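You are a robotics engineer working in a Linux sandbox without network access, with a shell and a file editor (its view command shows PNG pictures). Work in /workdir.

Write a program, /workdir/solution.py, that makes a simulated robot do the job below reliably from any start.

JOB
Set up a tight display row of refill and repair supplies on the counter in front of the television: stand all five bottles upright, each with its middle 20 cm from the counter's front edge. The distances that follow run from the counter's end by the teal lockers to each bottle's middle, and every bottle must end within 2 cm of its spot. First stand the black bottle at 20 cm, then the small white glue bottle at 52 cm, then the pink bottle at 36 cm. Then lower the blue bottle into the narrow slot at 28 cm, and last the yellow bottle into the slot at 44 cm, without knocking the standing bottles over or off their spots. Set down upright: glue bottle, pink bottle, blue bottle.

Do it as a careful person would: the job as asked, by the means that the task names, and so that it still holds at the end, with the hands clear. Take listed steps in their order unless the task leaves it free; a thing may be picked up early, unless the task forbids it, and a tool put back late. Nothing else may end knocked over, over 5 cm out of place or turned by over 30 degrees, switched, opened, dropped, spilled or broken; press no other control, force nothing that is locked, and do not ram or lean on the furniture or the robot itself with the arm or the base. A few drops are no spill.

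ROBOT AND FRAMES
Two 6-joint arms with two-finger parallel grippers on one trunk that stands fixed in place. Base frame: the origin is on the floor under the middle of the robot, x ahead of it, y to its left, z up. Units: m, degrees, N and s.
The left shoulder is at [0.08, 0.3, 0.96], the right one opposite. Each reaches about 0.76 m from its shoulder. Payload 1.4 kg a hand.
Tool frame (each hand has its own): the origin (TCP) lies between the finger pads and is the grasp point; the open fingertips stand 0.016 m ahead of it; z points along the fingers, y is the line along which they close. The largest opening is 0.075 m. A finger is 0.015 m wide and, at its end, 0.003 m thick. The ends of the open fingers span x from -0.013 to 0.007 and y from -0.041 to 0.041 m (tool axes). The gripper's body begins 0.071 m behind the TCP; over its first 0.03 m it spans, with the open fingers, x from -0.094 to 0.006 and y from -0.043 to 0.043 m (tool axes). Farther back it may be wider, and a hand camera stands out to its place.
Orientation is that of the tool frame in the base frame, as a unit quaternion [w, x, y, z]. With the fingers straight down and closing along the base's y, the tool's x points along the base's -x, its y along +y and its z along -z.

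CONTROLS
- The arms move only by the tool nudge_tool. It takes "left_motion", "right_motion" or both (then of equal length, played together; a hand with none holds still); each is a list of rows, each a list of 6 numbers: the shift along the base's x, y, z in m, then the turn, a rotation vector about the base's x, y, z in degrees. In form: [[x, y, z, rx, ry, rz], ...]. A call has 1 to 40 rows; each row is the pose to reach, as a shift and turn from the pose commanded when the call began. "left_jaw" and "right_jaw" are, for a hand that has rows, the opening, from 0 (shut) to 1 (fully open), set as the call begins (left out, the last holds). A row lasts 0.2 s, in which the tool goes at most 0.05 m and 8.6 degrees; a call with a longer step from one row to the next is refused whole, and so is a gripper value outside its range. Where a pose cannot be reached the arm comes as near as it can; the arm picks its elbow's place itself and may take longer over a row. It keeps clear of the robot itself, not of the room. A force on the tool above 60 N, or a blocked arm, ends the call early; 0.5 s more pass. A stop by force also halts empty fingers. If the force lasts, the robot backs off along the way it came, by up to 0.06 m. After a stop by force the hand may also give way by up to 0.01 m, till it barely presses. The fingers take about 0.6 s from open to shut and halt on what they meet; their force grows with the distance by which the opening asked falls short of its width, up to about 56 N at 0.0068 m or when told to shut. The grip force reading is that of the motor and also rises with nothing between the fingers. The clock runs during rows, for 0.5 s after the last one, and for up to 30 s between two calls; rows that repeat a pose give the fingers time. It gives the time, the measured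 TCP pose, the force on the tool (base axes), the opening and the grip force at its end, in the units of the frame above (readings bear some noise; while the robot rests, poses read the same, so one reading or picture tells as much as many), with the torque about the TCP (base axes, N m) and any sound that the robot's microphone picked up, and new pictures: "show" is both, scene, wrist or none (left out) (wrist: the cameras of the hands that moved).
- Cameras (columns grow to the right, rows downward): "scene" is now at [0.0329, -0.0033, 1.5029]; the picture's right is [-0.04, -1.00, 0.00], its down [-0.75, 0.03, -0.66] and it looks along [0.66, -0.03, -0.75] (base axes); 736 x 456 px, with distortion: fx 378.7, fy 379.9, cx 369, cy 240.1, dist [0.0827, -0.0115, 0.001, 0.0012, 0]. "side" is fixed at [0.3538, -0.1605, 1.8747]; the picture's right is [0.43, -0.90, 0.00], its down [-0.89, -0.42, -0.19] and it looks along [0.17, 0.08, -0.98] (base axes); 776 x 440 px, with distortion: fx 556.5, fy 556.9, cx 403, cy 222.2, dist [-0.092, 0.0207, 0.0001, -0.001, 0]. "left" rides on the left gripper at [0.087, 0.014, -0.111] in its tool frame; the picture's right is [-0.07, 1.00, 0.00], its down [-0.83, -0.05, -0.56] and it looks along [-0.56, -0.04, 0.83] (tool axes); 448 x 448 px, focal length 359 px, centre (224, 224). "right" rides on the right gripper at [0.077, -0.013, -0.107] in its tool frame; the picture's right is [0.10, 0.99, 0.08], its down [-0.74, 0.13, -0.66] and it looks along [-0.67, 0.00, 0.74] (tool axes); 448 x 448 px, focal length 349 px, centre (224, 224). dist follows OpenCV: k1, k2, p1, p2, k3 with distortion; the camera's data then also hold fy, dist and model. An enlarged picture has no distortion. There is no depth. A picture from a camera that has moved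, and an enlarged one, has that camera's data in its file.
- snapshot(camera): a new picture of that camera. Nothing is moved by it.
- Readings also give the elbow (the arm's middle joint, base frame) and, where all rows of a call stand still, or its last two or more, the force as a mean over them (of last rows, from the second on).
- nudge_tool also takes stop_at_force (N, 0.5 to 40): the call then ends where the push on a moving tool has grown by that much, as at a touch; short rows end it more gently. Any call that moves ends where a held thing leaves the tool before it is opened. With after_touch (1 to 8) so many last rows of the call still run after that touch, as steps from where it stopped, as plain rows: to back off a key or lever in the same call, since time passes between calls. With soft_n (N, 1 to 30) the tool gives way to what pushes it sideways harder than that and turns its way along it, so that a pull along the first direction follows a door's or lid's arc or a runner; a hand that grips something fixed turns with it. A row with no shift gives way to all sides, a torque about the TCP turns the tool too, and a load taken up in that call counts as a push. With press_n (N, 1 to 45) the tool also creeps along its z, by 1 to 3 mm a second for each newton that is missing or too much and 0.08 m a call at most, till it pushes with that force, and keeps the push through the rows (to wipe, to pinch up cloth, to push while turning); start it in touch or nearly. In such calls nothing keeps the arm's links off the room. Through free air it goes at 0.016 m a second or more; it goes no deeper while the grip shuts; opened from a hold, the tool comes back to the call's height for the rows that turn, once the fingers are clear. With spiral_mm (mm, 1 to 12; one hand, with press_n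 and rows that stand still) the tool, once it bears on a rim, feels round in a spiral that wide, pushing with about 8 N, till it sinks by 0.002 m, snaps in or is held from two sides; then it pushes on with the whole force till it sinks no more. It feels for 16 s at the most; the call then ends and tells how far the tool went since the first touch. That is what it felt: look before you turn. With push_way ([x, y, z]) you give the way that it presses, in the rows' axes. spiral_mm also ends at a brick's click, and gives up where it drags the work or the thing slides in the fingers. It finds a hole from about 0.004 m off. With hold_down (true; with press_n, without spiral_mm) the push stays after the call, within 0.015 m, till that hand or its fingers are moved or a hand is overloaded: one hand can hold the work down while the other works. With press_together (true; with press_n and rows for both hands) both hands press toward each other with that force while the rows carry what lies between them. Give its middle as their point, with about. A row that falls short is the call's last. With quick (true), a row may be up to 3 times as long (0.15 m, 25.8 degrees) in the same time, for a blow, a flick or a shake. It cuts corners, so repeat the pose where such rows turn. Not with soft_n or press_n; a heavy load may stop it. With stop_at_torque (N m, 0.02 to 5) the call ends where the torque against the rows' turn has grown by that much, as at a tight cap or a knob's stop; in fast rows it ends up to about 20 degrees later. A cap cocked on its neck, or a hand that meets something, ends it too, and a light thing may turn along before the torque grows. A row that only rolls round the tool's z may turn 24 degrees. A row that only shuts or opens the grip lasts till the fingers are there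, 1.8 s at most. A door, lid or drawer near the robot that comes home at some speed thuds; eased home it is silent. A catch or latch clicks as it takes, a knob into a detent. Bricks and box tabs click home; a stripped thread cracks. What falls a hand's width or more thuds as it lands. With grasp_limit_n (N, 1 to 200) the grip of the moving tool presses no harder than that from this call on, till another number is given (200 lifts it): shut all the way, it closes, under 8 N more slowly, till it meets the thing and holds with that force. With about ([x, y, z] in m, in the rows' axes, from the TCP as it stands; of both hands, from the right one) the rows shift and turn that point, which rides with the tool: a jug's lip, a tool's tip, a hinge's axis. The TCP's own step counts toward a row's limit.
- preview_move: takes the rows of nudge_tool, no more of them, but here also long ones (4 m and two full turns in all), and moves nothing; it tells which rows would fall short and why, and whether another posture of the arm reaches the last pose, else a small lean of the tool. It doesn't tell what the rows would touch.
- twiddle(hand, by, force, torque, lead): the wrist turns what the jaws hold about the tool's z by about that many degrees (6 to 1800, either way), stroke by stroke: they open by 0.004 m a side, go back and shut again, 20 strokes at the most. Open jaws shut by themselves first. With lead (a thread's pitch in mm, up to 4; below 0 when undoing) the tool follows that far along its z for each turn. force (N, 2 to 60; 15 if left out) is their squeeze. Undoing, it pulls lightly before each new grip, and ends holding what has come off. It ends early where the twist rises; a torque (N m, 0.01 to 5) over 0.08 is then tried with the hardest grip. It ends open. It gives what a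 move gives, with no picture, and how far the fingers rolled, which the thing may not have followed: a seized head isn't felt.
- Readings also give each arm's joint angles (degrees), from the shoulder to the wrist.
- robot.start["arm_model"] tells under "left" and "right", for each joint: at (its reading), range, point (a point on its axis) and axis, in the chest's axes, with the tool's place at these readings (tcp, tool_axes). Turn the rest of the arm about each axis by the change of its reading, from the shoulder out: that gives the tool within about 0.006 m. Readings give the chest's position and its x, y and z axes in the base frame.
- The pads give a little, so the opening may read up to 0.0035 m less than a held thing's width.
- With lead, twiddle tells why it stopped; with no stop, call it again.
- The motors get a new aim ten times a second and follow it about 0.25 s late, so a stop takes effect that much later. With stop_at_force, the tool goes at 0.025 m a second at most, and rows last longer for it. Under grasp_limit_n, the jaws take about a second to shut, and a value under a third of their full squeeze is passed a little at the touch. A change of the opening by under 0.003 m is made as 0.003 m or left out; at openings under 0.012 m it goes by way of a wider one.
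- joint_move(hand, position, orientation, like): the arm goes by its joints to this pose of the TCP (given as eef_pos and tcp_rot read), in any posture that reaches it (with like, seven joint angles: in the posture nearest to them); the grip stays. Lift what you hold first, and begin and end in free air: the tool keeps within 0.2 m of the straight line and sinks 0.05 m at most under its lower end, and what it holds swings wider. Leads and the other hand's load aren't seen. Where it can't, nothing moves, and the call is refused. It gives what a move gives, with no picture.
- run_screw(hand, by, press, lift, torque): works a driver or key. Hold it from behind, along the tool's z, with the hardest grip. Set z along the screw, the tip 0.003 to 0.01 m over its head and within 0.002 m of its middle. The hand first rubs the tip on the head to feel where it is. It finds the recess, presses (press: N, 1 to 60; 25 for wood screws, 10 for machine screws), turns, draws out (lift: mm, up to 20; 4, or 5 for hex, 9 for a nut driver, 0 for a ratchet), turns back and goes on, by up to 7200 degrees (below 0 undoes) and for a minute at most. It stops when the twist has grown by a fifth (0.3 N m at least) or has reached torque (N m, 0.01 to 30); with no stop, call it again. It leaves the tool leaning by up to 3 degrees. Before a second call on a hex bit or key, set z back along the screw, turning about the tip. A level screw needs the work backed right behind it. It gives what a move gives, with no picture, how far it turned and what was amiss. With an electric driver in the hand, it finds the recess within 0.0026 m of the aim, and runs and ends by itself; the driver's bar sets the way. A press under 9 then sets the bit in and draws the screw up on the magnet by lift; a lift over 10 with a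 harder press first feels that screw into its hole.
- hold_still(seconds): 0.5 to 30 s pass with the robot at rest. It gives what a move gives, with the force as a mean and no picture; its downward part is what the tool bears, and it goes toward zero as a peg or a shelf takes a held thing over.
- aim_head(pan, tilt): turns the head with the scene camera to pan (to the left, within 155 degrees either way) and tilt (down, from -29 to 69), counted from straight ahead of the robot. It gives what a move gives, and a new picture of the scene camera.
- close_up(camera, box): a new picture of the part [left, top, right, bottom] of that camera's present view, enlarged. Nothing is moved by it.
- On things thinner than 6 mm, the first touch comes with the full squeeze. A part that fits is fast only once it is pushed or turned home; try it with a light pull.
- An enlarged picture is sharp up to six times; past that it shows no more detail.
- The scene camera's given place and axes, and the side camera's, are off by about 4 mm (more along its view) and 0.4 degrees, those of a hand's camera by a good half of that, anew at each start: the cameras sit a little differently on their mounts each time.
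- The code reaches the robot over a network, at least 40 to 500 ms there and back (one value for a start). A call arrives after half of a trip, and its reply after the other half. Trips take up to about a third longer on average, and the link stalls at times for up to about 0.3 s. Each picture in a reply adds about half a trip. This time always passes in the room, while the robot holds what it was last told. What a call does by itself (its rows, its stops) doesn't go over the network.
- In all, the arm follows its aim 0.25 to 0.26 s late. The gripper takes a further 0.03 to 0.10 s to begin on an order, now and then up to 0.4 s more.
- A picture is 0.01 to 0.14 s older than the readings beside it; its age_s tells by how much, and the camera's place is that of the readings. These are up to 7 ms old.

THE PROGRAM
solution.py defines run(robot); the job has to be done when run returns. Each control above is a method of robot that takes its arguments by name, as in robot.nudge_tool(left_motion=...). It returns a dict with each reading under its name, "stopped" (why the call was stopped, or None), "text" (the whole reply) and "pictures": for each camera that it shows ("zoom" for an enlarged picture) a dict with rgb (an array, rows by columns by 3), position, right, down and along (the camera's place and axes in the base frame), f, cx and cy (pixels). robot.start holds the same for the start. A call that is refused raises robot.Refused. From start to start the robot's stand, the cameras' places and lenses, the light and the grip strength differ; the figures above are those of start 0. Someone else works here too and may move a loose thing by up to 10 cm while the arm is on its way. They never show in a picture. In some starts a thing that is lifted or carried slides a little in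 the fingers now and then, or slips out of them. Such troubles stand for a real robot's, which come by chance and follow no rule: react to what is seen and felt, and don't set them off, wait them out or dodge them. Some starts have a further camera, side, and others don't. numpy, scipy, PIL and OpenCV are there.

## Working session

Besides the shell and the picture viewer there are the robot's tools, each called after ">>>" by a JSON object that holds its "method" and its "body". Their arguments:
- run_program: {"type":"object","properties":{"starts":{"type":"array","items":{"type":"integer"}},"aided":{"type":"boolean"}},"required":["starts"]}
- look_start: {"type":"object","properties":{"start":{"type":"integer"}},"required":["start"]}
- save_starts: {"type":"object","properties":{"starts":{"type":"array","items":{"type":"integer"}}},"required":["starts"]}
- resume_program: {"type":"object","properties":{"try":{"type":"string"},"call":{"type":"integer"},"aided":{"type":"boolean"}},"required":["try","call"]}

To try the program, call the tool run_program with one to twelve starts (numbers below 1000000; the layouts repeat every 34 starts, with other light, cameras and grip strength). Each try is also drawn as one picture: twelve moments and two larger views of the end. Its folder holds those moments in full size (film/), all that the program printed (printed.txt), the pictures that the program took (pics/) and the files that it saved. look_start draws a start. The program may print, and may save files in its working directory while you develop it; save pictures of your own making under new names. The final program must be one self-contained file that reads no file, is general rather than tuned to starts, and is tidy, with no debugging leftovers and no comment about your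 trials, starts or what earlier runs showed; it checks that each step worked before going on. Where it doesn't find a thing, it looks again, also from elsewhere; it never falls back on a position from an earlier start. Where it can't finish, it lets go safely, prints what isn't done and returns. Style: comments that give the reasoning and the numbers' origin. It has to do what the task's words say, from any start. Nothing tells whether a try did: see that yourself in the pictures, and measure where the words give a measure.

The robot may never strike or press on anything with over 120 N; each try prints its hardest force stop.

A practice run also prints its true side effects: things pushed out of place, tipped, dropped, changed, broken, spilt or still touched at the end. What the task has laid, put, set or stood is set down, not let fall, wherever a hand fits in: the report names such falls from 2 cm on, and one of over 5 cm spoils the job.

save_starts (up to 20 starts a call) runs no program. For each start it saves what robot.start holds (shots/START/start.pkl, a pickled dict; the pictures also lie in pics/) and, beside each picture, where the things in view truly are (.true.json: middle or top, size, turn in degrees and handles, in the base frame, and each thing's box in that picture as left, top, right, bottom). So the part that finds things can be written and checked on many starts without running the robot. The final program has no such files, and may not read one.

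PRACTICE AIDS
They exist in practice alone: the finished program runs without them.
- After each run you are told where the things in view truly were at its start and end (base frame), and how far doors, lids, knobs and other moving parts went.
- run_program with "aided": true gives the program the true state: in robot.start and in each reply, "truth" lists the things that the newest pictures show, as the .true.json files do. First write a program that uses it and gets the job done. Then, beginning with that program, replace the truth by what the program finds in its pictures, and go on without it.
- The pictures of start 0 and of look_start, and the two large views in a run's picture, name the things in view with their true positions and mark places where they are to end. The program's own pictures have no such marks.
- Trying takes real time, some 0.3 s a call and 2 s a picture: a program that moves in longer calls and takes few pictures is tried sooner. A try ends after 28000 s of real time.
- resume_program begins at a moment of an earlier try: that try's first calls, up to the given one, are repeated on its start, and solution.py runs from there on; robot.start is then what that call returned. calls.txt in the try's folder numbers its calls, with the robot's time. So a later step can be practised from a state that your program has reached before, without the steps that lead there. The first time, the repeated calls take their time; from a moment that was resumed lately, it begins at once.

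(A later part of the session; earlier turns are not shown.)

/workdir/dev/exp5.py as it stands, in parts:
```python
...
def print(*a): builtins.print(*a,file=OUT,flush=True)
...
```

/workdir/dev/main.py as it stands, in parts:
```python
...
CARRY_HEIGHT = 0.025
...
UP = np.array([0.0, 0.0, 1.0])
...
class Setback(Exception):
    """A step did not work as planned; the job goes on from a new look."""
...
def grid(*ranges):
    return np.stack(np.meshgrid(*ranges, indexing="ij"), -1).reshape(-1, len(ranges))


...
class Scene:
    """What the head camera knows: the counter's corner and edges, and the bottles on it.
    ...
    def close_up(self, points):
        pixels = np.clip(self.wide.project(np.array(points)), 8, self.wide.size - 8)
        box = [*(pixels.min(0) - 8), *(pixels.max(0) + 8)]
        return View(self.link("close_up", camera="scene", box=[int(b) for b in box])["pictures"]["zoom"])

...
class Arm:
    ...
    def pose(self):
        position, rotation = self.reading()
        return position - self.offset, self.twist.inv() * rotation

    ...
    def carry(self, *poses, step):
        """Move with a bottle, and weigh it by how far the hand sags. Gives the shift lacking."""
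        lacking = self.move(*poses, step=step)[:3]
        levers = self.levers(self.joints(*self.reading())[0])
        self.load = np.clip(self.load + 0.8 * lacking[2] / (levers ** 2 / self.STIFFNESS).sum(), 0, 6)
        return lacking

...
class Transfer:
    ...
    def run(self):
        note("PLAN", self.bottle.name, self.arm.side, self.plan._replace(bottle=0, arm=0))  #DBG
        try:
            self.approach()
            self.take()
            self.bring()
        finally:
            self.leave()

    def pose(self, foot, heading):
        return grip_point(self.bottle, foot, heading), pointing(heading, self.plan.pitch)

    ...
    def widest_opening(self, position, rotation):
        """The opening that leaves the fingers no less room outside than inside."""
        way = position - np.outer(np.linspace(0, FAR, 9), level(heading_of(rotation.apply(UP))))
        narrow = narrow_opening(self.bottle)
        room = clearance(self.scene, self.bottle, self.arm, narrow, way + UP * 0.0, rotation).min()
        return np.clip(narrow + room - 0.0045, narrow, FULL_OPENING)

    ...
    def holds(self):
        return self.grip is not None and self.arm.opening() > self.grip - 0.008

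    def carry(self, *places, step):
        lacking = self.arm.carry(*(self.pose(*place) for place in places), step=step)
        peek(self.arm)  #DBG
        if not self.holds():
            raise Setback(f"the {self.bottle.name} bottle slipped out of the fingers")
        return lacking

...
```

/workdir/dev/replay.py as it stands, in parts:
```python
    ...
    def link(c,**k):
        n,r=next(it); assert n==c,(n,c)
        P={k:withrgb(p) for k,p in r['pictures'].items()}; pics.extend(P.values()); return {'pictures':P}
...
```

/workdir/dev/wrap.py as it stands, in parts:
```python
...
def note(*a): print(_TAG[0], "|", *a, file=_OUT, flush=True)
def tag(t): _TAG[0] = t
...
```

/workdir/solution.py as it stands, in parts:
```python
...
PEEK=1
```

```bash
cd /workdir/dev && cat wrap.py build.sh ev.py show.py common.py replay.py plantest.py; ls /workdir/runs
```

```text
# ---- development wrapper
import pickle, time as _time
np.set_printoptions(precision=1, suppress=True, linewidth=200, legacy="1.25")
_OUT = open("out.txt", "w"); _LOG = []; _TAG = ["start"]; _run = run; _AID = [False]
def note(*a): print(_TAG[0], "|", *a, file=_OUT, flush=True)
def tag(t): _TAG[0] = t
def peek(arm):
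    if _AID[0] and PEEK: arm.link("snapshot", camera=arm.side)
class _Spy:
    def __init__(s, robot): s._r = robot; s.start = robot.start; s.Refused = robot.Refused; s.prev = {}; s._n("start", robot.start); _AID[0] = "truth" in robot.start
    def _n(s, name, r):
        _LOG.append((_TAG[0], name, {**r, "pictures": {k: {a: b for a, b in v.items() if a != "rgb"} for k, v in r["pictures"].items()}}))
        for t in r.get("truth", []):
            if "bottle" in t["name"]:
                c = t["centre"] + [t["tilt"]]
                if s.prev.get(t["name"]) != c: note("    truth", t["name"], c)
                s.prev[t["name"]] = c
    def __getattr__(s, name):
        def f(**k):
            r = getattr(s._r, name)(**k); s._n(name, r); return r
        return f
def run(robot):
    try: _run(_Spy(robot))
    finally: note("cpu", _time.process_time()); pickle.dump(_LOG, open("log.pkl", "wb"))
#!/bin/bash
cd /workdir/dev
if [ "$1" = final ]; then grep -v '#DBG' main.py > ../solution.py; else cat main.py wrap.py > ../solution.py; echo "PEEK=${1:-0}" >> ../solution.py; [ -n "$2" ] && cat $2 >> ../solution.py; fi
python -m py_compile ../solution.py; rm -rf ../__pycache__
import sys,re
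from common import *
FF='/workdir/dev/frames.pkl'
FR=pickle.load(open(FF,'rb')) if os.path.exists(FF) else {}
def learn(s,T):
    F=FR.setdefault(s%34,{})
    for k,v in T.items():
        if k.startswith('demo counter'): F[k]=v
def fr(s):
    F=FR[s%34]; c,u,v,z=frame(F); L=F.get('demo counter speaker left door'); t=F['demo counter top']
    if L and 'demo counter speaker right door' not in F:
        d=np.subtract(L['pivot'],L['handles'][0])[:2]; a=np.arctan2(d[1],d[0])+np.arcsin(0.032/np.linalg.norm(d))
        u=np.array([np.cos(a),np.sin(a)]); v=np.array([u[1],-u[0]])
        c=np.array(t["top"][:2])-u*(t["size"][0]/2+.02)-v*(t["size"][1]/2+.02)
    return (c,u,v,z),bool(L)
def errs(s,pos):
    (c,u,v,z),ok=fr(s)
    E=np.array([np.array([u,v])@(np.array(p[:2])-c)-[SP[n],.2] for n,p in zip(NAMES,pos)])*1000
    return ' '.join(f'{a:3.0f},{b:3.0f}' for a,b in E)+f' max {np.linalg.norm(E,axis=1).max():4.1f}'+('' if ok else '?'),E
if __name__=='__main__':
    if not FR:
        for s in starts(): learn(s,truth(s))
        for run in glob.glob('../runs/00[78]*'):
            for tag,name,r in load(run): learn(int(run.split('start')[1]),{t['name']:t for t in r.get('truth',[])})
    A=[]
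    for run in sorted(sys.argv[1:],key=lambda r:int(r.split('start')[1])):
        s=int(run.split('start')[1]); T={}; tilt={}; out=open(run+'/out.txt').read()
        for tag,name,r in load(run):
            for t in r.get('truth',[]):
                T[t['name']]=t
                if 'bottle' in t['name']: tilt[t['name']]=max(tilt.get(t['name'],0),t['tilt'])
        learn(s,T); e=''
        if T: e,E=errs(s,[T[N]['centre'] for N in NAMES.values()]); A.append(E); e+=' tilt '+','.join(str(tilt[N]) for N in NAMES.values())
        M=np.array([[float(x) for x in re.findall(r'survey \| locate '+n+r' .*\[(.*)\]',out)[-1].split()] for n in NAMES])-[[1e3*x,200] for x in SP.values()]
        if T: e+=' meas.err '+' '.join(f'{a:.0f},{b:.0f}' for a,b in (E-M)[:2])
        print(f'{s:4} L{s%34:<2}',e,' '.join(a[:3]+b[0].upper() for a,b in re.findall(r'\| PLAN (\w+) (\w+)',out)),*[re.sub(r'stopped.*hand\): ','',x)[:50] for x in re.findall(r'(.*\| (?:SETBACK).*)',out)[:4]])
    pickle.dump(FR,open(FF,'wb'))
    if A: A=np.array(A); print('mean',A.mean(0).round(1).tolist(),'sd',A.std(0).round(1).tolist())
import sys,re
from common import *
pat,cols,sc=sys.argv[1],int(sys.argv[2]),float(sys.argv[3]);ims=[];lab=[]
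for run in sys.argv[4:]:
    for i,(tag,name,r) in enumerate(load(run)):
        if re.search(pat,f'{i} {tag}'):
            for p in r['pictures'].values(): ims.append(withrgb(p)['rgb']);lab.append(f"{run.split('_start')[-1]}:{i} {tag}")
sheet(ims,cols,'/workdir/dev/a.png',sc,lab)
import pickle,json,glob,os,numpy as np
np.set_printoptions(precision=4,suppress=True,linewidth=200)
NAMES={'black':'black ink bottle','glue':'screen glue bottle','pink':'magenta ink bottle','blue':'cyan ink bottle','yellow':'yellow ink bottle'}
SP={'black':.2,'glue':.52,'pink':.36,'blue':.28,'yellow':.44}
def truth(s):
    T={}
    for f in glob.glob(f'/workdir/shots/{s}/pics/*.true.json'):
        for t in json.load(open(f))['things']: T[t['name']]=t
    return T
def frame(T):
    c=T.get('demo counter top')
    if c is None: return None
    a=np.radians(c['yaw']); u=np.array([np.cos(a),np.sin(a)])
    L,Rr=T.get('demo counter speaker left door'),T.get('demo counter speaker right door')
    if L and Rr:
        u=np.array(L['pivot'][:2])-Rr['pivot'][:2]; u/=np.linalg.norm(u)
    if u[1]<0:u=-u
    v=np.array([u[1],-u[0]])
    corner=np.array(c["top"][:2])-u*(c["size"][0]/2+.02)-v*(c["size"][1]/2+.02)
    return corner,u,v,c['top'][2]
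def starts(): return sorted(int(s) for s in os.listdir('/workdir/shots'))
import cv2
def load(run):
    """list of (tag, name, reply) with picture paths"""
    log=pickle.load(open(run+'/log.pkl','rb'))
    fs={k:iter(sorted(glob.glob(f'{run}/pics/*_{k}.png'),key=lambda f:int(os.path.basename(f).split('_')[0]))) for k in('left','right','scene','side','zoom')}
    for i,(tag,name,r) in enumerate(log):
        for k,p in r['pictures'].items(): p['path']=next(fs[k],None)
        if 'left_eef_pos' in r: last=r
        else:
            for k in last: r.setdefault(k,last[k])
    return log
def withrgb(p): return {**p,'rgb':cv2.imread(p['path'])[...,::-1].copy()}
def sheet(ims,cols,out,sc=1,labels=None):
    ims=[cv2.resize(i,None,fx=sc,fy=sc,interpolation=cv2.INTER_AREA) for i in ims]
    w=max(i.shape[1] for i in ims);h=max(i.shape[0] for i in ims)
    S=np.zeros((h*((len(ims)+cols-1)//cols),w*cols,3),np.uint8)
    for k,i in enumerate(ims):
        if i.ndim==2: i=np.dstack([i]*3)
        i=np.ascontiguousarray(i)
        if labels: cv2.putText(i,labels[k],(2,12),0,0.42,(0,255,0),1)
        S[h*(k//cols):h*(k//cols)+i.shape[0],w*(k%cols):w*(k%cols)+i.shape[1]]=i
    cv2.imwrite(out,S[...,::-1])
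import sys,types
from common import *
import main
from main import *
from ev import fr
np.set_printoptions(precision=2,legacy='1.25')
N=[]
main.note=lambda *a:N.append(a)
ims=[];lab=[]
for run in sys.argv[1:]:
    log=load(run); s=int(run.split('start')[1]); N.clear()
    it=iter([(n,r) for t,n,r in log if n in('aim_head','close_up')]); pics=[]
    def link(c,**k):
        n,r=next(it); assert n==c,(n,c)
        P={k:withrgb(p) for k,p in r['pictures'].items()}; pics.extend(P.values()); return {'pictures':P}
    sc=Scene(link)
    try: sc.find_counter(); sc.survey()
    except Exception as e: print('FAIL',repr(e))
    o=f'{s:4} '+' | '.join(a[0]+' '+' '.join(f'{x:.2f}' if abs(x)>.2 else f'{x:.3f}' for x in np.ravel(a[1:])) for a in N if a[0] in('end','corner','front'))
    T={}
    for tag,name,r in log[:10]:
        for t in r.get('truth',[]): T[t['name']]=t
    if T and all(b.seen for b in sc.bottles):
        (c,u,v,z),ok=fr(s); tr=np.array([np.array([u,v])@(T[NAMES[b.name]]['centre'][:2]-c) for b in sc.bottles]); me=np.array([sc.measure(b.foot) for b in sc.bottles])
        k=np.ptp(tr[:,0])/np.ptp(me[:,0]); E=(me*k-tr)*1000; o+=f' || {E[3].round()} {E[4].round()}'+'?'*(not ok)
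    print(o)
    V=View(pics[2]); im=pics[2]['rgb']; cv2.circle(im,tuple(np.int32(V.project(sc.corner))),6,(255,0,0),2); ims.append(im); lab.append(str(s))
sheet(ims,6,'a.png',.42,lab)
import sys,time,types
from common import *
import main
from main import *
main.note=lambda *a:None
st=pickle.load(open('../shots/0/start.pkl','rb'))
def world(s):
    T=truth(s)
    for x in starts():
        if x%34==s%34 and x!=s: T={**truth(x),**T}
    f=frame(T)
    if f is None or any(N not in T for N in NAMES.values()): return None
    link=Link(types.SimpleNamespace(start=st)); sc=Scene(link); c,u,v,z=f
    sc.corner=np.r_[c,z]; sc.along=np.r_[u,0]; sc.inward=np.r_[v,0]; sc.top=z
    for b in sc.bottles: t=T[NAMES[b.name]]; b.foot=np.r_[t['centre'][:2],z]; b.height=t['size'][2]; b.seen=True
    return sc,[Arm(link,'left'),Arm(link,'right')]
if __name__=='__main__':
  for s in range(34):
    w=world(s)
    if not w: print(s,'-'); continue
    sc,arms=w; o=f'{s:2}'; t0=time.time()
    for b in sc.bottles:
        goal=goal_for(sc,b); p=plan_move(sc,arms,b,goal)
        if not p:
            d=plan_detour(sc,arms,b,goal,sc.bottles[sc.bottles.index(b):])
            o+=' DETOUR '+(f'{d.bottle.name} {d.goal}' if d else 'none')
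            if d: d.bottle.foot=sc.point(*d.goal); p=plan_move(sc,arms,b,goal)
        if p:
            h=heading_of(sc.inward); sl=p.arm.slack(grip_point(b,sc.point(*goal),p.put)+UP*CARRY_HEIGHT,pointing(p.put,p.pitch))
            o+=f' |{p.arm.side[0]} c{p.cost:4.1f} p{p.pitch} {p.take-h:3.0f} {p.put-h:3.0f} {p.lead*100:.0f},{p.entry*100:.0f} s{sl*1e3:3.0f}'
        b.foot=sc.point(*goal)
    print(o,f'{time.time()-t0:.1f}s')
003_start0
005_start0
005_start3
005_start7
006_start0
006_start12
006_start3
006_start7
007_start0
007_start2
007_start3
007_start4
007_start7
007_start9
008_start11
008_start12
008_start13
008_start14
008_start16
008_start18
008_start20
008_start21
008_start32
008_start41
008_start5
008_start6
009_start16
009_start21
009_start43
009_start7
010_start103
010_start104
010_start106
010_start110
010_start112
010_start117
010_start119
010_start121
010_start124
010_start125
010_start127
010_start132
```

```bash
cd /workdir/dev && sed -n 757,900p main.py
```

```text
    def take(self):
        arm, bottle = self.arm, self.bottle
        tag(bottle.name + " at")  #DBG
        if arm.travel(self.pose(bottle.foot, self.plan.take), step=0.008) > 0.004:
            arm.travel(self.pose(bottle.foot, self.plan.take), step=0.004)
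        arm.set_jaws(0)
        # The pads give a good millimetre under this grip.
        size = (arm.opening() + 0.0014) / (2 * bottle.radius)
        if abs(size - 1) > 0.1:
            raise Setback(f"the fingers did not close on the {bottle.name} bottle's body")
        self.grip, self.standing = arm.opening(), arm.reading()[0][2]
        foot = bottle.foot
        self.scene.rescale(bottle.name, size, 0.015)
        arm.offset = arm.offset + foot - bottle.foot
        arm.load = 1.5 if bottle.is_ink else 0.5  # half-full; the sag corrects it
        tag(bottle.name + " lift")  #DBG
        for _ in range(3):
            if self.carry((bottle.foot + UP * CARRY_HEIGHT, self.plan.take), step=0.008)[2] < 0.006:
                return
        raise Setback(f"the {bottle.name} bottle does not come up")

    def holds(self):
        return self.grip is not None and self.arm.opening() > self.grip - 0.008

    def carry(self, *places, step):
        lacking = self.arm.carry(*(self.pose(*place) for place in places), step=step)
        peek(self.arm)  #DBG
        if not self.holds():
            raise Setback(f"the {self.bottle.name} bottle slipped out of the fingers")
        return lacking

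    def bring(self):
        arm, plan = self.arm, self.plan
        _, *way, (end, heading) = zip(*route(plan, self.scene))
        neighbours = [b for b in self.scene.bottles if b is not self.bottle and b.seen and length(b.foot - end) < 0.11]
        if neighbours and plan.entry:
            # Before a slot, the neighbours tell how far the hand is off to the side.
            tag(self.bottle.name + " via")  #DBG
            self.carry(*way, (end - 0.065 * level(heading), heading), step=0.012)
            way, view, side = [], arm.look(), level(heading + 90)
            sightings = [(b, b.sight(view, 0.016)) for b in neighbours]
            shifts = [(sighting[0] - b.middle) @ side for b, sighting in sightings if sighting]
            if shifts:
                arm.offset = arm.offset + 0.8 * np.mean(shifts) * side
        tag(self.bottle.name + " over")  #DBG
        lacking = self.carry(*way, (end, heading), step=0.01)
        arm.bias[:2] += np.clip(0.7 * lacking[:2], -0.005, 0.005)
        tag(self.bottle.name + " down")  #DBG
        self.set_down(*self.pose(end, heading))

    def set_down(self, position, rotation):
        """Lower the bottle till the counter bears it and holds the hand above its aim."""
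        arm = self.arm
        position = np.r_[position[:2], self.standing - arm.offset[2]]
        self.grip = None
        arm.move((position, rotation), step=0.005)
        arm.load = 0.0
        for _ in range(3):
            position = position - 0.006 * UP
            above = -arm.move((position, rotation), step=0.003)[2]
            if above > 0.003:
                break
        if above > 0.013:
            # The bottle has slid down in the fingers; ease off, or the wrist gives and tilts it.
            arm.move((position + (above - 0.005) * UP, rotation), step=0.003)
        peek(arm)  #DBG

    def leave(self):
        """Set down what is still held, let go, back out straight and park."""
        arm = self.arm
        tag(self.bottle.name + " leave")  #DBG
        if self.holds():
            self.set_down(*arm.pose())
        arm.load = 0.0
        position, rotation = arm.pose()
        arm.set_jaws(max(arm.opening(), self.widest_opening(position, rotation)))
        back = -level(heading_of(rotation.apply(UP)))
        arm.travel((position + 0.06 * back + 0.008 * UP, rotation), step=0.012)
        arm.park((position + 0.11 * back + 0.02 * UP, rotation), (position + 0.13 * back + 0.17 * UP, rotation))


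def goal_for(scene, bottle):
    """The bottle's spot, moved by up to 5 mm toward the middle between those that already stand."""
    spot = SPOTS[bottle.name]
    earlier = scene.bottles[:scene.bottles.index(bottle)]
    misses = [scene.miss(b)[0] for b in earlier if b.seen and abs(SPOTS[b.name] - spot) < 0.1]
    return np.array([spot + np.clip(sum(misses) / 2, -0.005, 0.005), ROW])


def stands(scene, bottle, margin):
    return bottle.seen and length(scene.miss(bottle)) < margin


def next_bottle(scene):
    """The first bottle in the order that is not on its spot.

    The measure itself may be 5 mm off. So a bottle that was just set down is put right
    from half the tolerance on, while there is room, and later from three quarters on.
    """
    for k, bottle in enumerate(scene.bottles):
        fresh = bottle.placings < 2 and not any(b.placings for b in scene.bottles[k + 1:])
        if not stands(scene, bottle, TOLERANCE * (0.5 if fresh else 0.75 if bottle.placings < 4 else 1)):
            return bottle
    return None


def set_up_row(scene, arms):
    for arm in arms:
        # First up and back from the start pose, in which the fingers hang by the counter's edge.
        arm.park((np.array([0.30, 0.32 * arm.outward, 1.02]), pointing(0, 70)))
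    if not scene.find_counter():
        raise Setback("the counter's corner and the bottles were not found")
    scene.survey()
    for _ in range(4 * len(SPOTS)):
        bottle = next_bottle(scene)
        if bottle is None:
            return
        if not bottle.seen:
            raise Setback(f"the {bottle.name} bottle is not seen standing on the counter")
        goal = goal_for(scene, bottle)
        loose = [b for b in scene.bottles[scene.bottles.index(bottle):] if b.seen]
        plan = plan_move(scene, arms, bottle, goal) or plan_detour(scene, arms, bottle, goal, loose)
        if plan is None:
            raise Setback(f"there is no safe way to bring the {bottle.name} bottle to its spot")
        try:
            Transfer(scene, plan).run()
            bottle.placings += plan.goal is goal
        except Setback as setback:
            note("SETBACK", setback)  #DBG
            print(f"Looking again: {setback}.")
        tag("survey")  #DBG
        scene.survey()


def run(robot):
    link = Link(robot)
    scene = Scene(link)
    try:
        set_up_row(scene, [Arm(link, "left"), Arm(link, "right")])
    except Setback as setback:
        print(f"Stopped: {setback}.")
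    undone = [b.name for b in scene.bottles if not stands(scene, b, TOLERANCE)]
    print(f"Not standing on its spot: {', '.join(undone)}." if undone else "All five bottles stand on their spots.")
```

```bash
cd /workdir/dev && python ev.py ../runs/009* ../runs/010*; grep -v truth ../runs/010_start127/out.txt | grep -n -E "lift|SETBACK| at " | head -30 | cut -c1-230
```

```text
   7 L7    6, -4   4,  4   0, -2  -7, -2  -2, -0 max  7.6? tilt 4,2,1,2,3 meas.err 2,-0 3,-2 blaR gluL pinL bluL yelL
  16 L16   2,  2   8,  3  -1, -0  -1,  5   6,  1 max  8.1 tilt 3,1,1,2,1 meas.err 0,1 3,1 blaR gluL gluL pinR bluR yelL
  21 L21   0,  3  -3,  6   2,  1   0, -1  -3,  1 max  6.3? tilt 1,2,1,2,2 meas.err 0,-1 -3,-3 blaL gluL gluL pinL bluL yelL
  43 L9    7,  2   7, -2   6, -0   5, -1  10,  3 max 10.5 tilt 1,0,1,1,1 meas.err 3,4 9,2 blaR gluL pinR bluR yelL
 103 L1   11,  2   9, -3   8, -1   9, -1  10,  3 max 10.7 tilt 2,3,1,2,1 meas.err 1,3 5,1 blaR blaR gluL pinR pinR bluR yelL black leave | SETBACK the right arm the held thing pink leave | SETBACK the right arm the held thing 
 104 L2   -3, -4   5, -1   3, -0   0, -2   2, -2 max  5.4? tilt 4,1,4,3,4 meas.err 1,-1 4,-1 blaL gluL pinL bluL bluL yelL blue leave | SETBACK the blue bottle does not come
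 106 L4    6,  2  13,  4   1,  0  -0,  1  11,  3 max 13.4 tilt 4,1,3,4,4 meas.err 2,1 3,-0 blaR gluL pinR bluR yelL
 110 L8    7,  0  10,  1  11,  2   7,  2  16,  1 max 15.5 tilt 1,1,1,1,1 meas.err 4,1 6,1 blaR gluL gluL pinL bluR yelL yelL
 112 L10  -0, -3  -9,  1  -8, -5  -4, -2  -9, -3 max  9.6 tilt 2,1,3,4,4 meas.err 0,-1 -0,-2 blaR gluL pinL bluR yelL yelL
 117 L15   1, -2  -4, -2  -2, -2  -2, -1  -5,  3 max  6.4 tilt 2,1,1,2,4 meas.err -1,-2 -3,-4 blaR gluL pinL bluL yelL
 119 L17   4,  3  -0,  3  -0, -2   1,  2   0, -2 max  5.2 tilt 3,1,3,3,4 meas.err 2,0 3,-0 blaR gluL pinL bluR yelL
 121 L19  -1,  7   9,  1   2, -0  -2,  2   5, -0 max  9.5 tilt 3,1,3,3,4 meas.err 3,2 6,1 blaR gluL pinL bluR bluR yelL
 124 L22   2,  7   7,  6   2,  3  -5,  3   4,  4 max  8.9 tilt 1,1,2,2,1 meas.err 2,5 7,4 blaR gluL pinL bluR yelL
 125 L23   7,  2   4,  3   4,  0   2,  2   4,  1 max  7.0 tilt 1,2,1,2,1 meas.err 2,2 3,1 blaR gluL pinL bluR yelL
 127 L25   8,  1   3,  3   3, -1 -178,-163 146,-120 max 241.8 tilt 4,1,4,5,0 meas.err 1,1 1,0 blaR gluL pinL bluR bluR bluR bluR bluR bluR bluR bluR bluR bluR bluR bluR bluR bluR bluR bluR bluR blue leave | SETBACK the blue bottle does not come blue leave | SETBACK the blue bottle does not come blue leave | SETBACK the blue bottle does not come blue leave | SETBACK the blue bottle does not come
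 132 L30   4,  4   1,  2   1,  2  10,  5  -2,  3 max 11.5 tilt 1,1,2,1,2 meas.err 0,2 1,-1 blaR gluL pinL bluR yelL
mean [[3.8, 1.4], [3.9, 1.7], [2.0, -0.3], [-10.3, -9.5], [12.0, -6.5]] sd [[3.6, 3.3], [5.6, 2.6], [4.2, 1.8], [43.6, 39.8], [35.2, 29.5]]
1:start | move left 4.1 at [ 300.2  580.1 1118.7] lack [-0.2 -0.1  1.3] [ 0.  -0.4 -0. ] load 0.0 F [-1.3, -6.0, -4.4] 0.075
2:start | move right 8.4 at [ 299.5 -581.5 1119.2] lack [0.5 1.5 0.8] [ 0.  -0.  -0.2] load 0.0 F [-0.8, 4.0, -4.2] 0.075
14:black far | move right 20.9 at [ 410.4 -133.3  968.2] lack [-0.4  0.1  0.7] [-0.1 -0.2  0.2] load 0.0 F [-0.4, 1.0, 2.7] 0.075
25:black pre | move right 26.7 at [ 488.2 -122.   951.3] lack [ 0.3 -0.4  1. ] [0.  0.1 0.2] load 0.0 F [-4.8, -1.6, -0.6] 0.075
29:black at | move right 29.5 at [ 542.  -112.   956.2] lack [-1.6 -0.8 -3.2] [-0.3  0.2 -0.1] load 0.0 F [-6.3, -2.8, -0.2] 0.075
30:black at | jaws 0 0.0553 None
31:black at | scale black 0.9972 1.0098
32:black lift | move right 33.2 at [ 534.6 -115.7  960.8] lack [ 5.8  2.9 16.3] [ 1.  -2.6 -0.1] load 1.5 F [4.4, 1.7, -6.2] 0.0553
33:black lift | move right 35.1 at [ 536.  -115.3  963.4] lack [ 4.4  2.5 13.7] [ 1.  -2.3  0.1] load 3.0 F [-1.0, -1.3, -6.9] 0.0553
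34:black lift | move right 36.8 at [ 539.1 -112.9  972. ] lack [1.3 0.1 5.1] [ 0.5 -0.8  0. ] load 4.25 F [-0.3, -0.3, -6.6] 0.0553
35:black over | move right 41.8 at [ 691.2 -127.   983. ] lack [ 0.2 -0.2 -5.9] [-0.2  0.7 -0.3] load 4.7 F [-10.0, -4.7, -6.8] 0.0553
36:black down | move right 44.2 at [ 691.8 -126.9  959.7] lack [-0.4 -0.3 -2.1] [-0.1  0.4 -0.2] load 4.22 F [-0.1, 1.0, -3.2] 0.0553
37:black down | move right 45.7 at [ 694.7 -125.9  956.9] lack [-3.3 -1.3 -5.3] [-0.8  1.5  0.1] load 0.0 F [-5.4, -1.6, 2.5] 0.0553
39:black leave | move right 50.0 at [ 636.8 -108.2  960.6] lack [0.6 0.  4.3] [ 0.3 -0.5 -0.2] load 0.0 F [9.9, 5.3, 0.4] 0.075
40:black leave | move right 56.2 at [ 308.1 -584.  1118.6] lack [ 0.2 -0.2 -0.2] [-0.5 -0.2 -0. ] load 0.0 F [-1.2, -0.1, 1.0] 0.075
47:glue far | move left 62.4 at [393.5 140.8 932.2] lack [1.1 0.1 0.1] [-0.   0.  -0.3] load 0.0 F [-0.8, -0.6, 4.1] 0.075
58:glue pre | move left 68.2 at [464.6 139.2 913.2] lack [ 0.4 -0.4  0.3] [-0.4  0.1  0.3] load 0.0 F [-3.4, 1.0, 1.6] 0.0623
62:glue at | move left 71.0 at [516.7 131.5 914.7] lack [-0.2 -0.1 -0.4] [-0.2 -0.1 -0.1] load 0.0 F [-4.7, 1.7, -0.4] 0.0623
63:glue at | jaws 0 0.0315 None
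64:glue at | scale glue 1.0184 1.0154
65:glue lift | move left 75.0 at [516.  131.8 937.1] lack [ 0.5 -0.4  2.2] [-0.2 -0.3  0. ] load 0.5 F [-1.0, 0.4, -3.2] 0.0315
66:glue over | move left 80.5 at [650.4 194.  940.9] lack [ 0.8 -0.5 -1.6] [ 0.3  0.1 -0.2] load 0.74 F [-12.7, 4.0, -3.7] 0.0315
67:glue down | move left 83.0 at [651.5 193.4 915.8] lack [-0.3  0.1 -1.4] [ 0.3  0.4 -0.1] load 0.59 F [-5.0, 1.4, 0.9] 0.0315
68:glue down | move left 84.5 at [653.5 192.6 915.3] lack [-2.3  0.9 -6.9] [0.3 0.9 0.2] load 0.0 F [-11.2, 3.5, 0.6] 0.0315
70:glue leave | move left 88.4 at [599.3 167.9 920.4] lack [-0.8  0.6  2.9] [ 0.3 -0.1  0.3] load 0.0 F [5.5, -1.5, 0.2] 0.0557
71:glue leave | move left 94.2 at [ 301.4  581.9 1115.5] lack [-1.6 -0.2 -0.3] [ 0.7  0.  -0.1] load 0.0 F [0.1, -3.0, -2.5] 0.0557
78:pink far | move left 101.5 at [409.   55.4 956. ] lack [ 1.3 -0.  -0.1] [-0.5  0.3 -0. ] load 0.0 F [-0.1, -1.3, 2.3] 0.0557
89:pink pre | move left 107.2 at [483.8  42.6 946.9] lack [ 0.2  0.2 -2.4] [-0.1 -0.1  0.3] load 0.0 F [-3.6, 2.5, 0.2] 0.0747
93:pink at | move left 109.8 at [530.7  31.3 945.4] lack [-0.5 -0.5 -0.3] [-0.2  0.1 -0.4] load 0.0 F [-5.0, 1.8, 1.3] 0.0747
94:pink at | jaws 0 0.0555 None
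```

```bash
cd /workdir/dev && for s in 110 132; do echo == $s; grep -E "PLAN|offset|via \| sight|over \| move|down \| move|survey \| locate (yellow|blue)" ../runs/010_start$s/out.txt | awk '/PLAN (blue|yellow)/{p=1} p' | sed -e 's/ F \[.*//' -e 's/Plan(cost/(/' -e 's/bottle=0, //' -e 's/arm=0, //' -e 's/\([0-9]\.[0-9][0-9][0-9]\)[0-9]*/\1/g' | cut -c1-170; done
```

```text
== 110
survey | PLAN blue right (=2.607, goal=array([0.3, 0.2]), pitch=25, take=3.05, put=-5.95, lead=0, entry=0.085)
blue far | offset [ 1.3 -7.3  0.8] [ 1.2 -0.5  0. ]
blue far | REPLAN (=2.687, goal=array([0.3, 0.2]), pitch=25, take=3.05, put=-2.95, lead=0, entry=0.085)
blue pre | offset [ 3.2 -6.5 -0.5] [ 1.3 -1.8 -0.2]
blue via | sight black 0.73 0.76 [3.1 2.3 0.2] [-0.1  0.5 -0.2]
blue via | sight pink 1.0 0.87 [1.6 0.  2.9] [ 1.4 -1.  -0.3]
blue over | move right 169.4 at [654.  -71.7 988.4] lack [ 1.8 -1.  -2.4] [ 0.1  0.3 -0. ] load 0.93
blue down | move right 171.6 at [656.3 -72.9 963.6] lack [-0.5  0.2 -2.3] [0.  0.3 0. ] load 0.75
blue down | move right 172.8 at [658.  -72.3 962.5] lack [-2.2 -0.4 -7.2] [-0.4  0.9 -0.1] load 0.0
survey | locate blue 1.0 0.85 1.004 0.1 [283.5 200.8]
survey | locate yellow 1.0 0.85 0.999 0.1 [597.   93.7]
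survey | PLAN yellow left (=1.827, goal=array([0.4, 0.2]), pitch=25, take=-2.95, put=-17.95, lead=0, entry=0.085)
yellow far | offset [ -6.7   9.  -10. ] [-1.4 -3.1 -0.5]
yellow far | REPLAN (=1.869, goal=array([0.4, 0.2]), pitch=25, take=-2.95, put=-17.95, lead=0, entry=0.085)
yellow pre | offset [-3.1  5.5 -7.7] [-1.2 -3.5 -0.8]
yellow via | sight glue 0.47 0.5 [-3.7 -4.5  1.8] [-0.1  0.4 -0. ]
yellow via | sight pink 0.86 0.64 [ 2.3 -0.2  1.8] [-0.3  2.2 -0.2]
yellow over | move left 204.9 at [658.6  98.  979. ] lack [ 0.4 -0.1 -0.7] [ 0.3  0.  -0.2] load 1.22
yellow down | move left 207.0 at [658.9  97.3 959. ] lack [ 0.1  0.6 -3.1] [ 0.4  0.5 -0.1] load 1.17
yellow down | move left 208.4 at [660.6  97.3 958. ] lack [-1.6  0.6 -8.1] [ 0.6  1.1 -0.1] load 0.0
survey | locate blue 1.0 0.87 1.003 0.4 [284.2 201.1]
survey | locate yellow 0.99 0.85 1.008 0.3 [453.9 201.5]
survey | PLAN yellow left (=0.939, goal=array([0.4, 0.2]), pitch=22, take=-5.95, put=-17.95, lead=0, entry=0)
yellow far | offset [-6.4  7.6 -6.8] [-1.2 -2.7 -0.9]
yellow far | REPLAN (=0.876, goal=array([0.4, 0.2]), pitch=22, take=-5.95, put=-17.95, lead=0, entry=0)
yellow pre | offset [-3.8  3.5 -3.3] [-1.1 -1.9 -0.9]
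yellow over | move left 237.3 at [659.9  98.2 981.9] lack [-1.  -0.7  0.5] [-0.1  0.5 -0.2] load 1.77
yellow down | move left 239.3 at [660.   97.4 968.3] lack [-1.1  0.1 -7.7] [ 0.3  0.7 -0.2] load 1.8
yellow down | move left 240.9 at [659.   97.7 960. ] lack [-0.1 -0.2 -5.4] [ 0.2  0.5 -0.1] load 0.0
survey | locate blue 1.0 0.86 1.003 0.0 [283.1 200.2]
survey | locate yellow 0.99 0.82 1.011 0.3 [448.9 199.8]
== 132
survey | PLAN blue right (=5.252, goal=array([0.3, 0.2]), pitch=16, take=5.6, put=5.6, lead=0, entry=0.085)
blue far | offset [  6.5   4.  -15.3] [-1.9  1.3 -0.1]
blue far | REPLAN (=5.104, goal=array([0.3, 0.2]), pitch=19, take=5.6, put=5.6, lead=0, entry=0.085)
blue pre | offset [  6.5   2.2 -12.7] [-1.7  1.3 -0.1]
blue via | sight black 0.48 0.41 [ 1.2 -1.2  2.3] [-0.4  0.3  0.2]
blue via | sight pink 0.77 0.52 [16.8 11.9  5.5] [ 0.4  0.4 -0. ]
blue over | move right 129.3 at [696.6 -54.  989.9] lack [ 2.7  0.  -0.5] [ 0.2 -0.4 -0.2] load 1.28
blue down | move right 131.0 at [700.6 -54.5 969.7] lack [-1.3  0.5 -4. ] [ 0.1  0.2 -0. ] load 1.25
blue down | move right 132.3 at [701.7 -53.3 969.1] lack [-2.4 -0.7 -9.4] [-0.3  0.8  0. ] load 0.0
survey | locate blue 1.0 0.74 0.995 0.6 [288.8 204.1]
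survey | locate yellow 1.0 0.87 1.003 0.2 [597.4  93.7]
survey | PLAN yellow left (=2.439, goal=array([0.4, 0.2]), pitch=37, take=-0.400, put=-15.4, lead=0, entry=0.085)
yellow far | offset [-8.2  7.3 -0.4] [-2.4 -4.4  0.2]
yellow far | REPLAN (=2.423, goal=array([0.4, 0.2]), pitch=37, take=-0.400, put=-15.4, lead=0, entry=0.085)
yellow pre | offset [-6.1  8.6  2.2] [-1.8 -4.5  0.4]
yellow via | sight glue 0.89 0.8 [-4.2 -3.9  3. ] [-0.  -0.1  0.1]
yellow via | sight pink 0.71 0.49 [-2.1 -1.5  2. ] [-1.2  0.8 -0. ]
yellow over | move left 161.6 at [ 671.6   97.4 1005.9] lack [-0.1 -0.3 -2.2] [-0.   0.4  0. ] load 1.63
yellow down | move left 163.4 at [675.2  96.6 983.6] lack [-3.7  0.5 -5. ] [ 0.4  1.2 -0.1] load 1.46
yellow down | move left 164.8 at [674.2  95.4 982.5] lack [-2.7  1.7 -9.9] [0.5 1.6 0.1] load 0.0
survey | locate blue 0.99 0.69 1.002 0.3 [289.3 204.9]
survey | locate yellow 1.0 0.87 1.011 0.1 [436.4 203.6]
```

```bash
cd /workdir/dev && python - <<'E'
s=open('main.py').read()
old=s[s.index('        arm.load = 1.5 if bottle.is_ink'):s.index('    def holds(self):')]
new='''        tag(bottle.name + " lift")  #DBG
        # Bottles weigh from 0.5 to 5 N. A low aim takes the weight up by degrees, without dragging.
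        arm.load = 0.5
        for _ in range(12):
            if self.carry((bottle.foot + 0.012 * UP, self.plan.take), step=0.006)[2] < 0.006:
                self.carry((bottle.foot + CARRY_HEIGHT * UP, self.plan.take), step=0.008)
                return
        raise Setback(f"the {bottle.name} bottle does not come up")

'''
s=s.replace(old,new).replace(".sum(), 0, 6)",".sum(), 0, 9)").replace("way + UP * 0.0","way")
open('main.py','w').write(s)
w=open('wrap.py').read()
w=w.replace('''    if _AID[0] and PEEK: arm.link("snapshot", camera=arm.side)''','''    if _AID[0] and PEEK==1: arm.link("snapshot", camera=arm.side)
    if PEEK==2 and _TAG[0].split()[-1] in ("via","over","down"):
        p=arm.pose()[0]; _SC[0].close_up(p+grid([-.05,.05],[-.11,.11],[-.1,.06]))''')
w=w.replace("def note(*a)","_SC=[]; _si=Scene.__init__\ndef _si2(s,l): _si(s,l); _SC.append(s)\nScene.__init__=_si2\ndef note(*a)")
open('wrap.py','w').write(w)
E
./build.sh 2
```

```text
(no output)
```

>>> {"method": "run_program", "body": {"starts": [127,110,132,133], "aided": true}}

```text
start 127: the program ran to its end; ended at 235 s after 125 calls; force stops 0; side effects: none; picture: runs/011_start127/film.png
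truly, at the start (base frame, m): black ink bottle middle [0.534, -0.112, 0.933], turned 96.0 degrees; demo counter top top [0.675, 0.825, 0.87], turned -84.0 degrees; screen glue bottle middle [0.516, 0.125, 0.92], turned 96.0 degrees; magenta ink bottle middle [0.527, 0.025, 0.933], turned 96.0 degrees; cyan ink bottle middle [0.584, -0.21, 0.933], turned 93.0 degrees; yellow ink bottle middle [0.525, 0.242, 0.933], turned 107.0 degrees; AA battery pack middle [0.531, 0.55, 0.88], turned -146.0 degrees; demo counter speaker left door middle [0.466, 0.325, 0.458], turned to 0.0 degrees (shut 0.0, open 110.0)
truly, at the end (base frame, m): black ink bottle middle [0.687, -0.12, 0.933], turned 66.0 degrees; demo counter top top [0.675, 0.825, 0.87], turned -84.0 degrees; screen glue bottle middle [0.655, 0.192, 0.92], turned 125.0 degrees; magenta ink bottle middle [0.668, 0.034, 0.933], turned 98.0 degrees; cyan ink bottle middle [0.675, -0.044, 0.933], turned 90.0 degrees; yellow ink bottle middle [0.661, 0.116, 0.933], turned 89.0 degrees; AA battery pack middle [0.531, 0.55, 0.88], turned -146.0 degrees; phone case pack middle [0.558, 0.796, 0.879], turned -97.0 degrees
truly, parts that move: demo counter speaker left door turns from 0 (shut) to 110 (open) degrees: 0 at the start, 0 to 0 on the way, 0 at the end; television power switch turns from 0 (shut) to 50 (open) degrees: -0 at the start, -0 to -0 on the way, -0 at the end; media box power switch turns from 0 (shut) to 50 (open) degrees: 0 at the start, 0 to 0 on the way, 0 at the end; media box next channel key slides from 0 (shut) to 2 (open) mm: -0 at the start, -0 to -0 on the way, -0 at the end
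All five bottles stand on their spots.

start 110: the program ran to its end; ended at 257 s after 149 calls; force stops 0; side effects: none; picture: runs/011_start110/film.png
truly, at the start (base frame, m): black ink bottle middle [0.53, -0.108, 0.943], turned 102.0 degrees; demo counter top top [0.802, 0.783, 0.884], turned -93.0 degrees; screen glue bottle middle [0.531, 0.118, 0.93], turned 75.0 degrees; magenta ink bottle middle [0.516, 0.005, 0.943], turned 74.0 degrees; cyan ink bottle middle [0.537, -0.239, 0.943], turned 103.0 degrees; yellow ink bottle middle [0.574, 0.249, 0.943], turned 80.0 degrees; AA battery pack middle [0.623, 0.425, 0.894], turned -88.0 degrees; demo counter speaker left door middle [0.514, 0.324, 0.472], turned to 0.0 degrees (shut 0.0, open 110.0)
truly, at the end (base frame, m): black ink bottle middle [0.656, -0.153, 0.943], turned 78.0 degrees; demo counter top top [0.802, 0.783, 0.884], turned -93.0 degrees; screen glue bottle middle [0.676, 0.168, 0.93], turned 88.0 degrees; magenta ink bottle middle [0.665, 0.011, 0.943], turned 78.0 degrees; cyan ink bottle middle [0.663, -0.074, 0.943], turned 97.0 degrees; yellow ink bottle middle [0.671, 0.094, 0.943], turned 50.0 degrees; AA battery pack middle [0.623, 0.425, 0.894], turned -88.0 degrees
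truly, parts that move: demo counter speaker left door turns from 0 (shut) to 110 (open) degrees: 0 at the start, 0 to 0 on the way, 0 at the end; television power switch turns from 0 (shut) to 50 (open) degrees: -0 at the start, -0 to -0 on the way, -0 at the end; media box power switch turns from 0 (shut) to 50 (open) degrees: 0 at the start, 0 to 0 on the way, 0 at the end; media box next channel key slides from 0 (shut) to 2 (open) mm: -0 at the start, -0 to -0 on the way, -0 at the end
All five bottles stand on their spots.

start 132: the program ran to its end; ended at 188 s after 114 calls; force stops 0; side effects: none; picture: runs/011_start132/film.png
truly, at the start (base frame, m): black ink bottle middle [0.568, -0.125, 0.953], turned 79.0 degrees; demo counter top top [0.695, 0.813, 0.888], turned -84.0 degrees; screen glue bottle middle [0.529, 0.133, 0.939], turned 110.0 degrees; magenta ink bottle middle [0.544, -0.008, 0.953], turned 112.0 degrees; cyan ink bottle middle [0.578, -0.241, 0.953], turned 103.0 degrees; yellow ink bottle middle [0.555, 0.246, 0.953], turned 90.0 degrees; AA battery pack middle [0.581, 0.425, 0.898], turned 44.0 degrees; demo counter speaker left door middle [0.484, 0.314, 0.476], turned to 0.0 degrees (shut 0.0, open 110.0)
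truly, at the end (base frame, m): black ink bottle middle [0.704, -0.137, 0.953], turned 58.0 degrees; demo counter top top [0.695, 0.813, 0.888], turned -84.0 degrees; screen glue bottle middle [0.673, 0.177, 0.939], turned 137.0 degrees; magenta ink bottle middle [0.686, 0.018, 0.953], turned 115.0 degrees; cyan ink bottle middle [0.695, -0.051, 0.953], turned 103.0 degrees; yellow ink bottle middle [0.683, 0.095, 0.953], turned 73.0 degrees; AA battery pack middle [0.581, 0.425, 0.898], turned 44.0 degrees; phone case pack middle [0.583, 0.768, 0.897], turned -55.0 degrees
truly, parts that move: demo counter speaker left door turns from 0 (shut) to 110 (open) degrees: 0 at the start, 0 to 0 on the way, 0 at the end; television power switch turns from 0 (shut) to 50 (open) degrees: -0 at the start, -0 to -0 on the way, -0 at the end; media box power switch turns from 0 (shut) to 50 (open) degrees: 0 at the start, 0 to 0 on the way, 0 at the end; media box next channel key slides from 0 (shut) to 2 (open) mm: -0 at the start, -0 to -0 on the way, -0 at the end
All five bottles stand on their spots.

start 133: the program ran to its end; ended at 189 s after 109 calls; force stops 0; side effects: none; picture: runs/011_start133/film.png
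truly, at the start (base frame, m): black ink bottle middle [0.533, -0.197, 0.927], turned 85.0 degrees; demo counter top top [0.828, 0.704, 0.871], turned -94.0 degrees; screen glue bottle middle [0.542, 0.051, 0.915], turned 73.0 degrees; magenta ink bottle middle [0.553, -0.079, 0.927], turned 73.0 degrees; cyan ink bottle middle [0.541, -0.312, 0.927], turned 84.0 degrees; yellow ink bottle middle [0.572, 0.173, 0.927], turned 76.0 degrees; AA battery pack middle [0.692, 0.403, 0.881], turned -125.0 degrees; demo counter speaker right door middle [0.503, -0.2, 0.459], turned to 0.0 degrees (shut 0.0, open 110.0)
truly, at the end (base frame, m): black ink bottle middle [0.675, -0.23, 0.927], turned 69.0 degrees; demo counter top top [0.828, 0.704, 0.871], turned -94.0 degrees; screen glue bottle middle [0.699, 0.094, 0.915], turned 100.0 degrees; magenta ink bottle middle [0.68, -0.071, 0.927], turned 70.0 degrees; cyan ink bottle middle [0.68, -0.156, 0.927], turned 84.0 degrees; yellow ink bottle middle [0.696, 0.01, 0.927], turned 67.0 degrees
truly, parts that move: demo counter speaker right door turns from 0 (shut) to 110 (open) degrees: 0 at the start, 0 to 0 on the way, 0 at the end; television power switch turns from 0 (shut) to 50 (open) degrees: -0 at the start, -0 to -0 on the way, -0 at the end; media box power switch turns from 0 (shut) to 50 (open) degrees: 0 at the start, 0 to 0 on the way, 0 at the end; media box next channel key slides from 0 (shut) to 2 (open) mm: -0 at the start, -0 to -0 on the way, -0 at the end
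All five bottles stand on their spots.
```

```bash
cd /workdir/dev && python ev.py ../runs/011*; python show.py ' (via|over|down)$' 8 0.34 ../runs/011_start127 ../runs/011_start132 ../runs/011_start133 ../runs/011_start110; python -c "
import cv2;print(cv2.imread('a.png').shape)"
```

```text
 110 L8    7, -1   9,  1  11, -1   6,  2  14, -0 max 14.5 tilt 2,1,2,2,2 meas.err 4,2 7,1 blaR gluL gluL pinL bluR yelL yelL
 127 L25   9,  3   3,  4   4, -0   6, -1   6,  2 max  9.4 tilt 4,1,2,1,2 meas.err 1,1 2,1 blaR gluL pinL bluR yelL
 132 L30   4,  4  -1,  4  -0,  1  10,  3  -3,  6 max 10.9 tilt 2,1,2,2,2 meas.err 1,1 0,-0 blaR gluL pinL bluR yelL
 133 L31   8,  3  12,  4   7, -4   2,  2   8,  7 max 13.1? tilt 1,1,2,2,2 meas.err 3,2 7,2 blaR gluL pinR bluR yelL
mean [[6.9, 2.1], [5.8, 3.1], [5.5, -0.8], [6.1, 1.6], [6.5, 3.6]] sd [[1.9, 1.6], [5.1, 1.5], [4.1, 1.8], [3.0, 1.7], [6.4, 2.9]]
(1232, 2000, 3)
```

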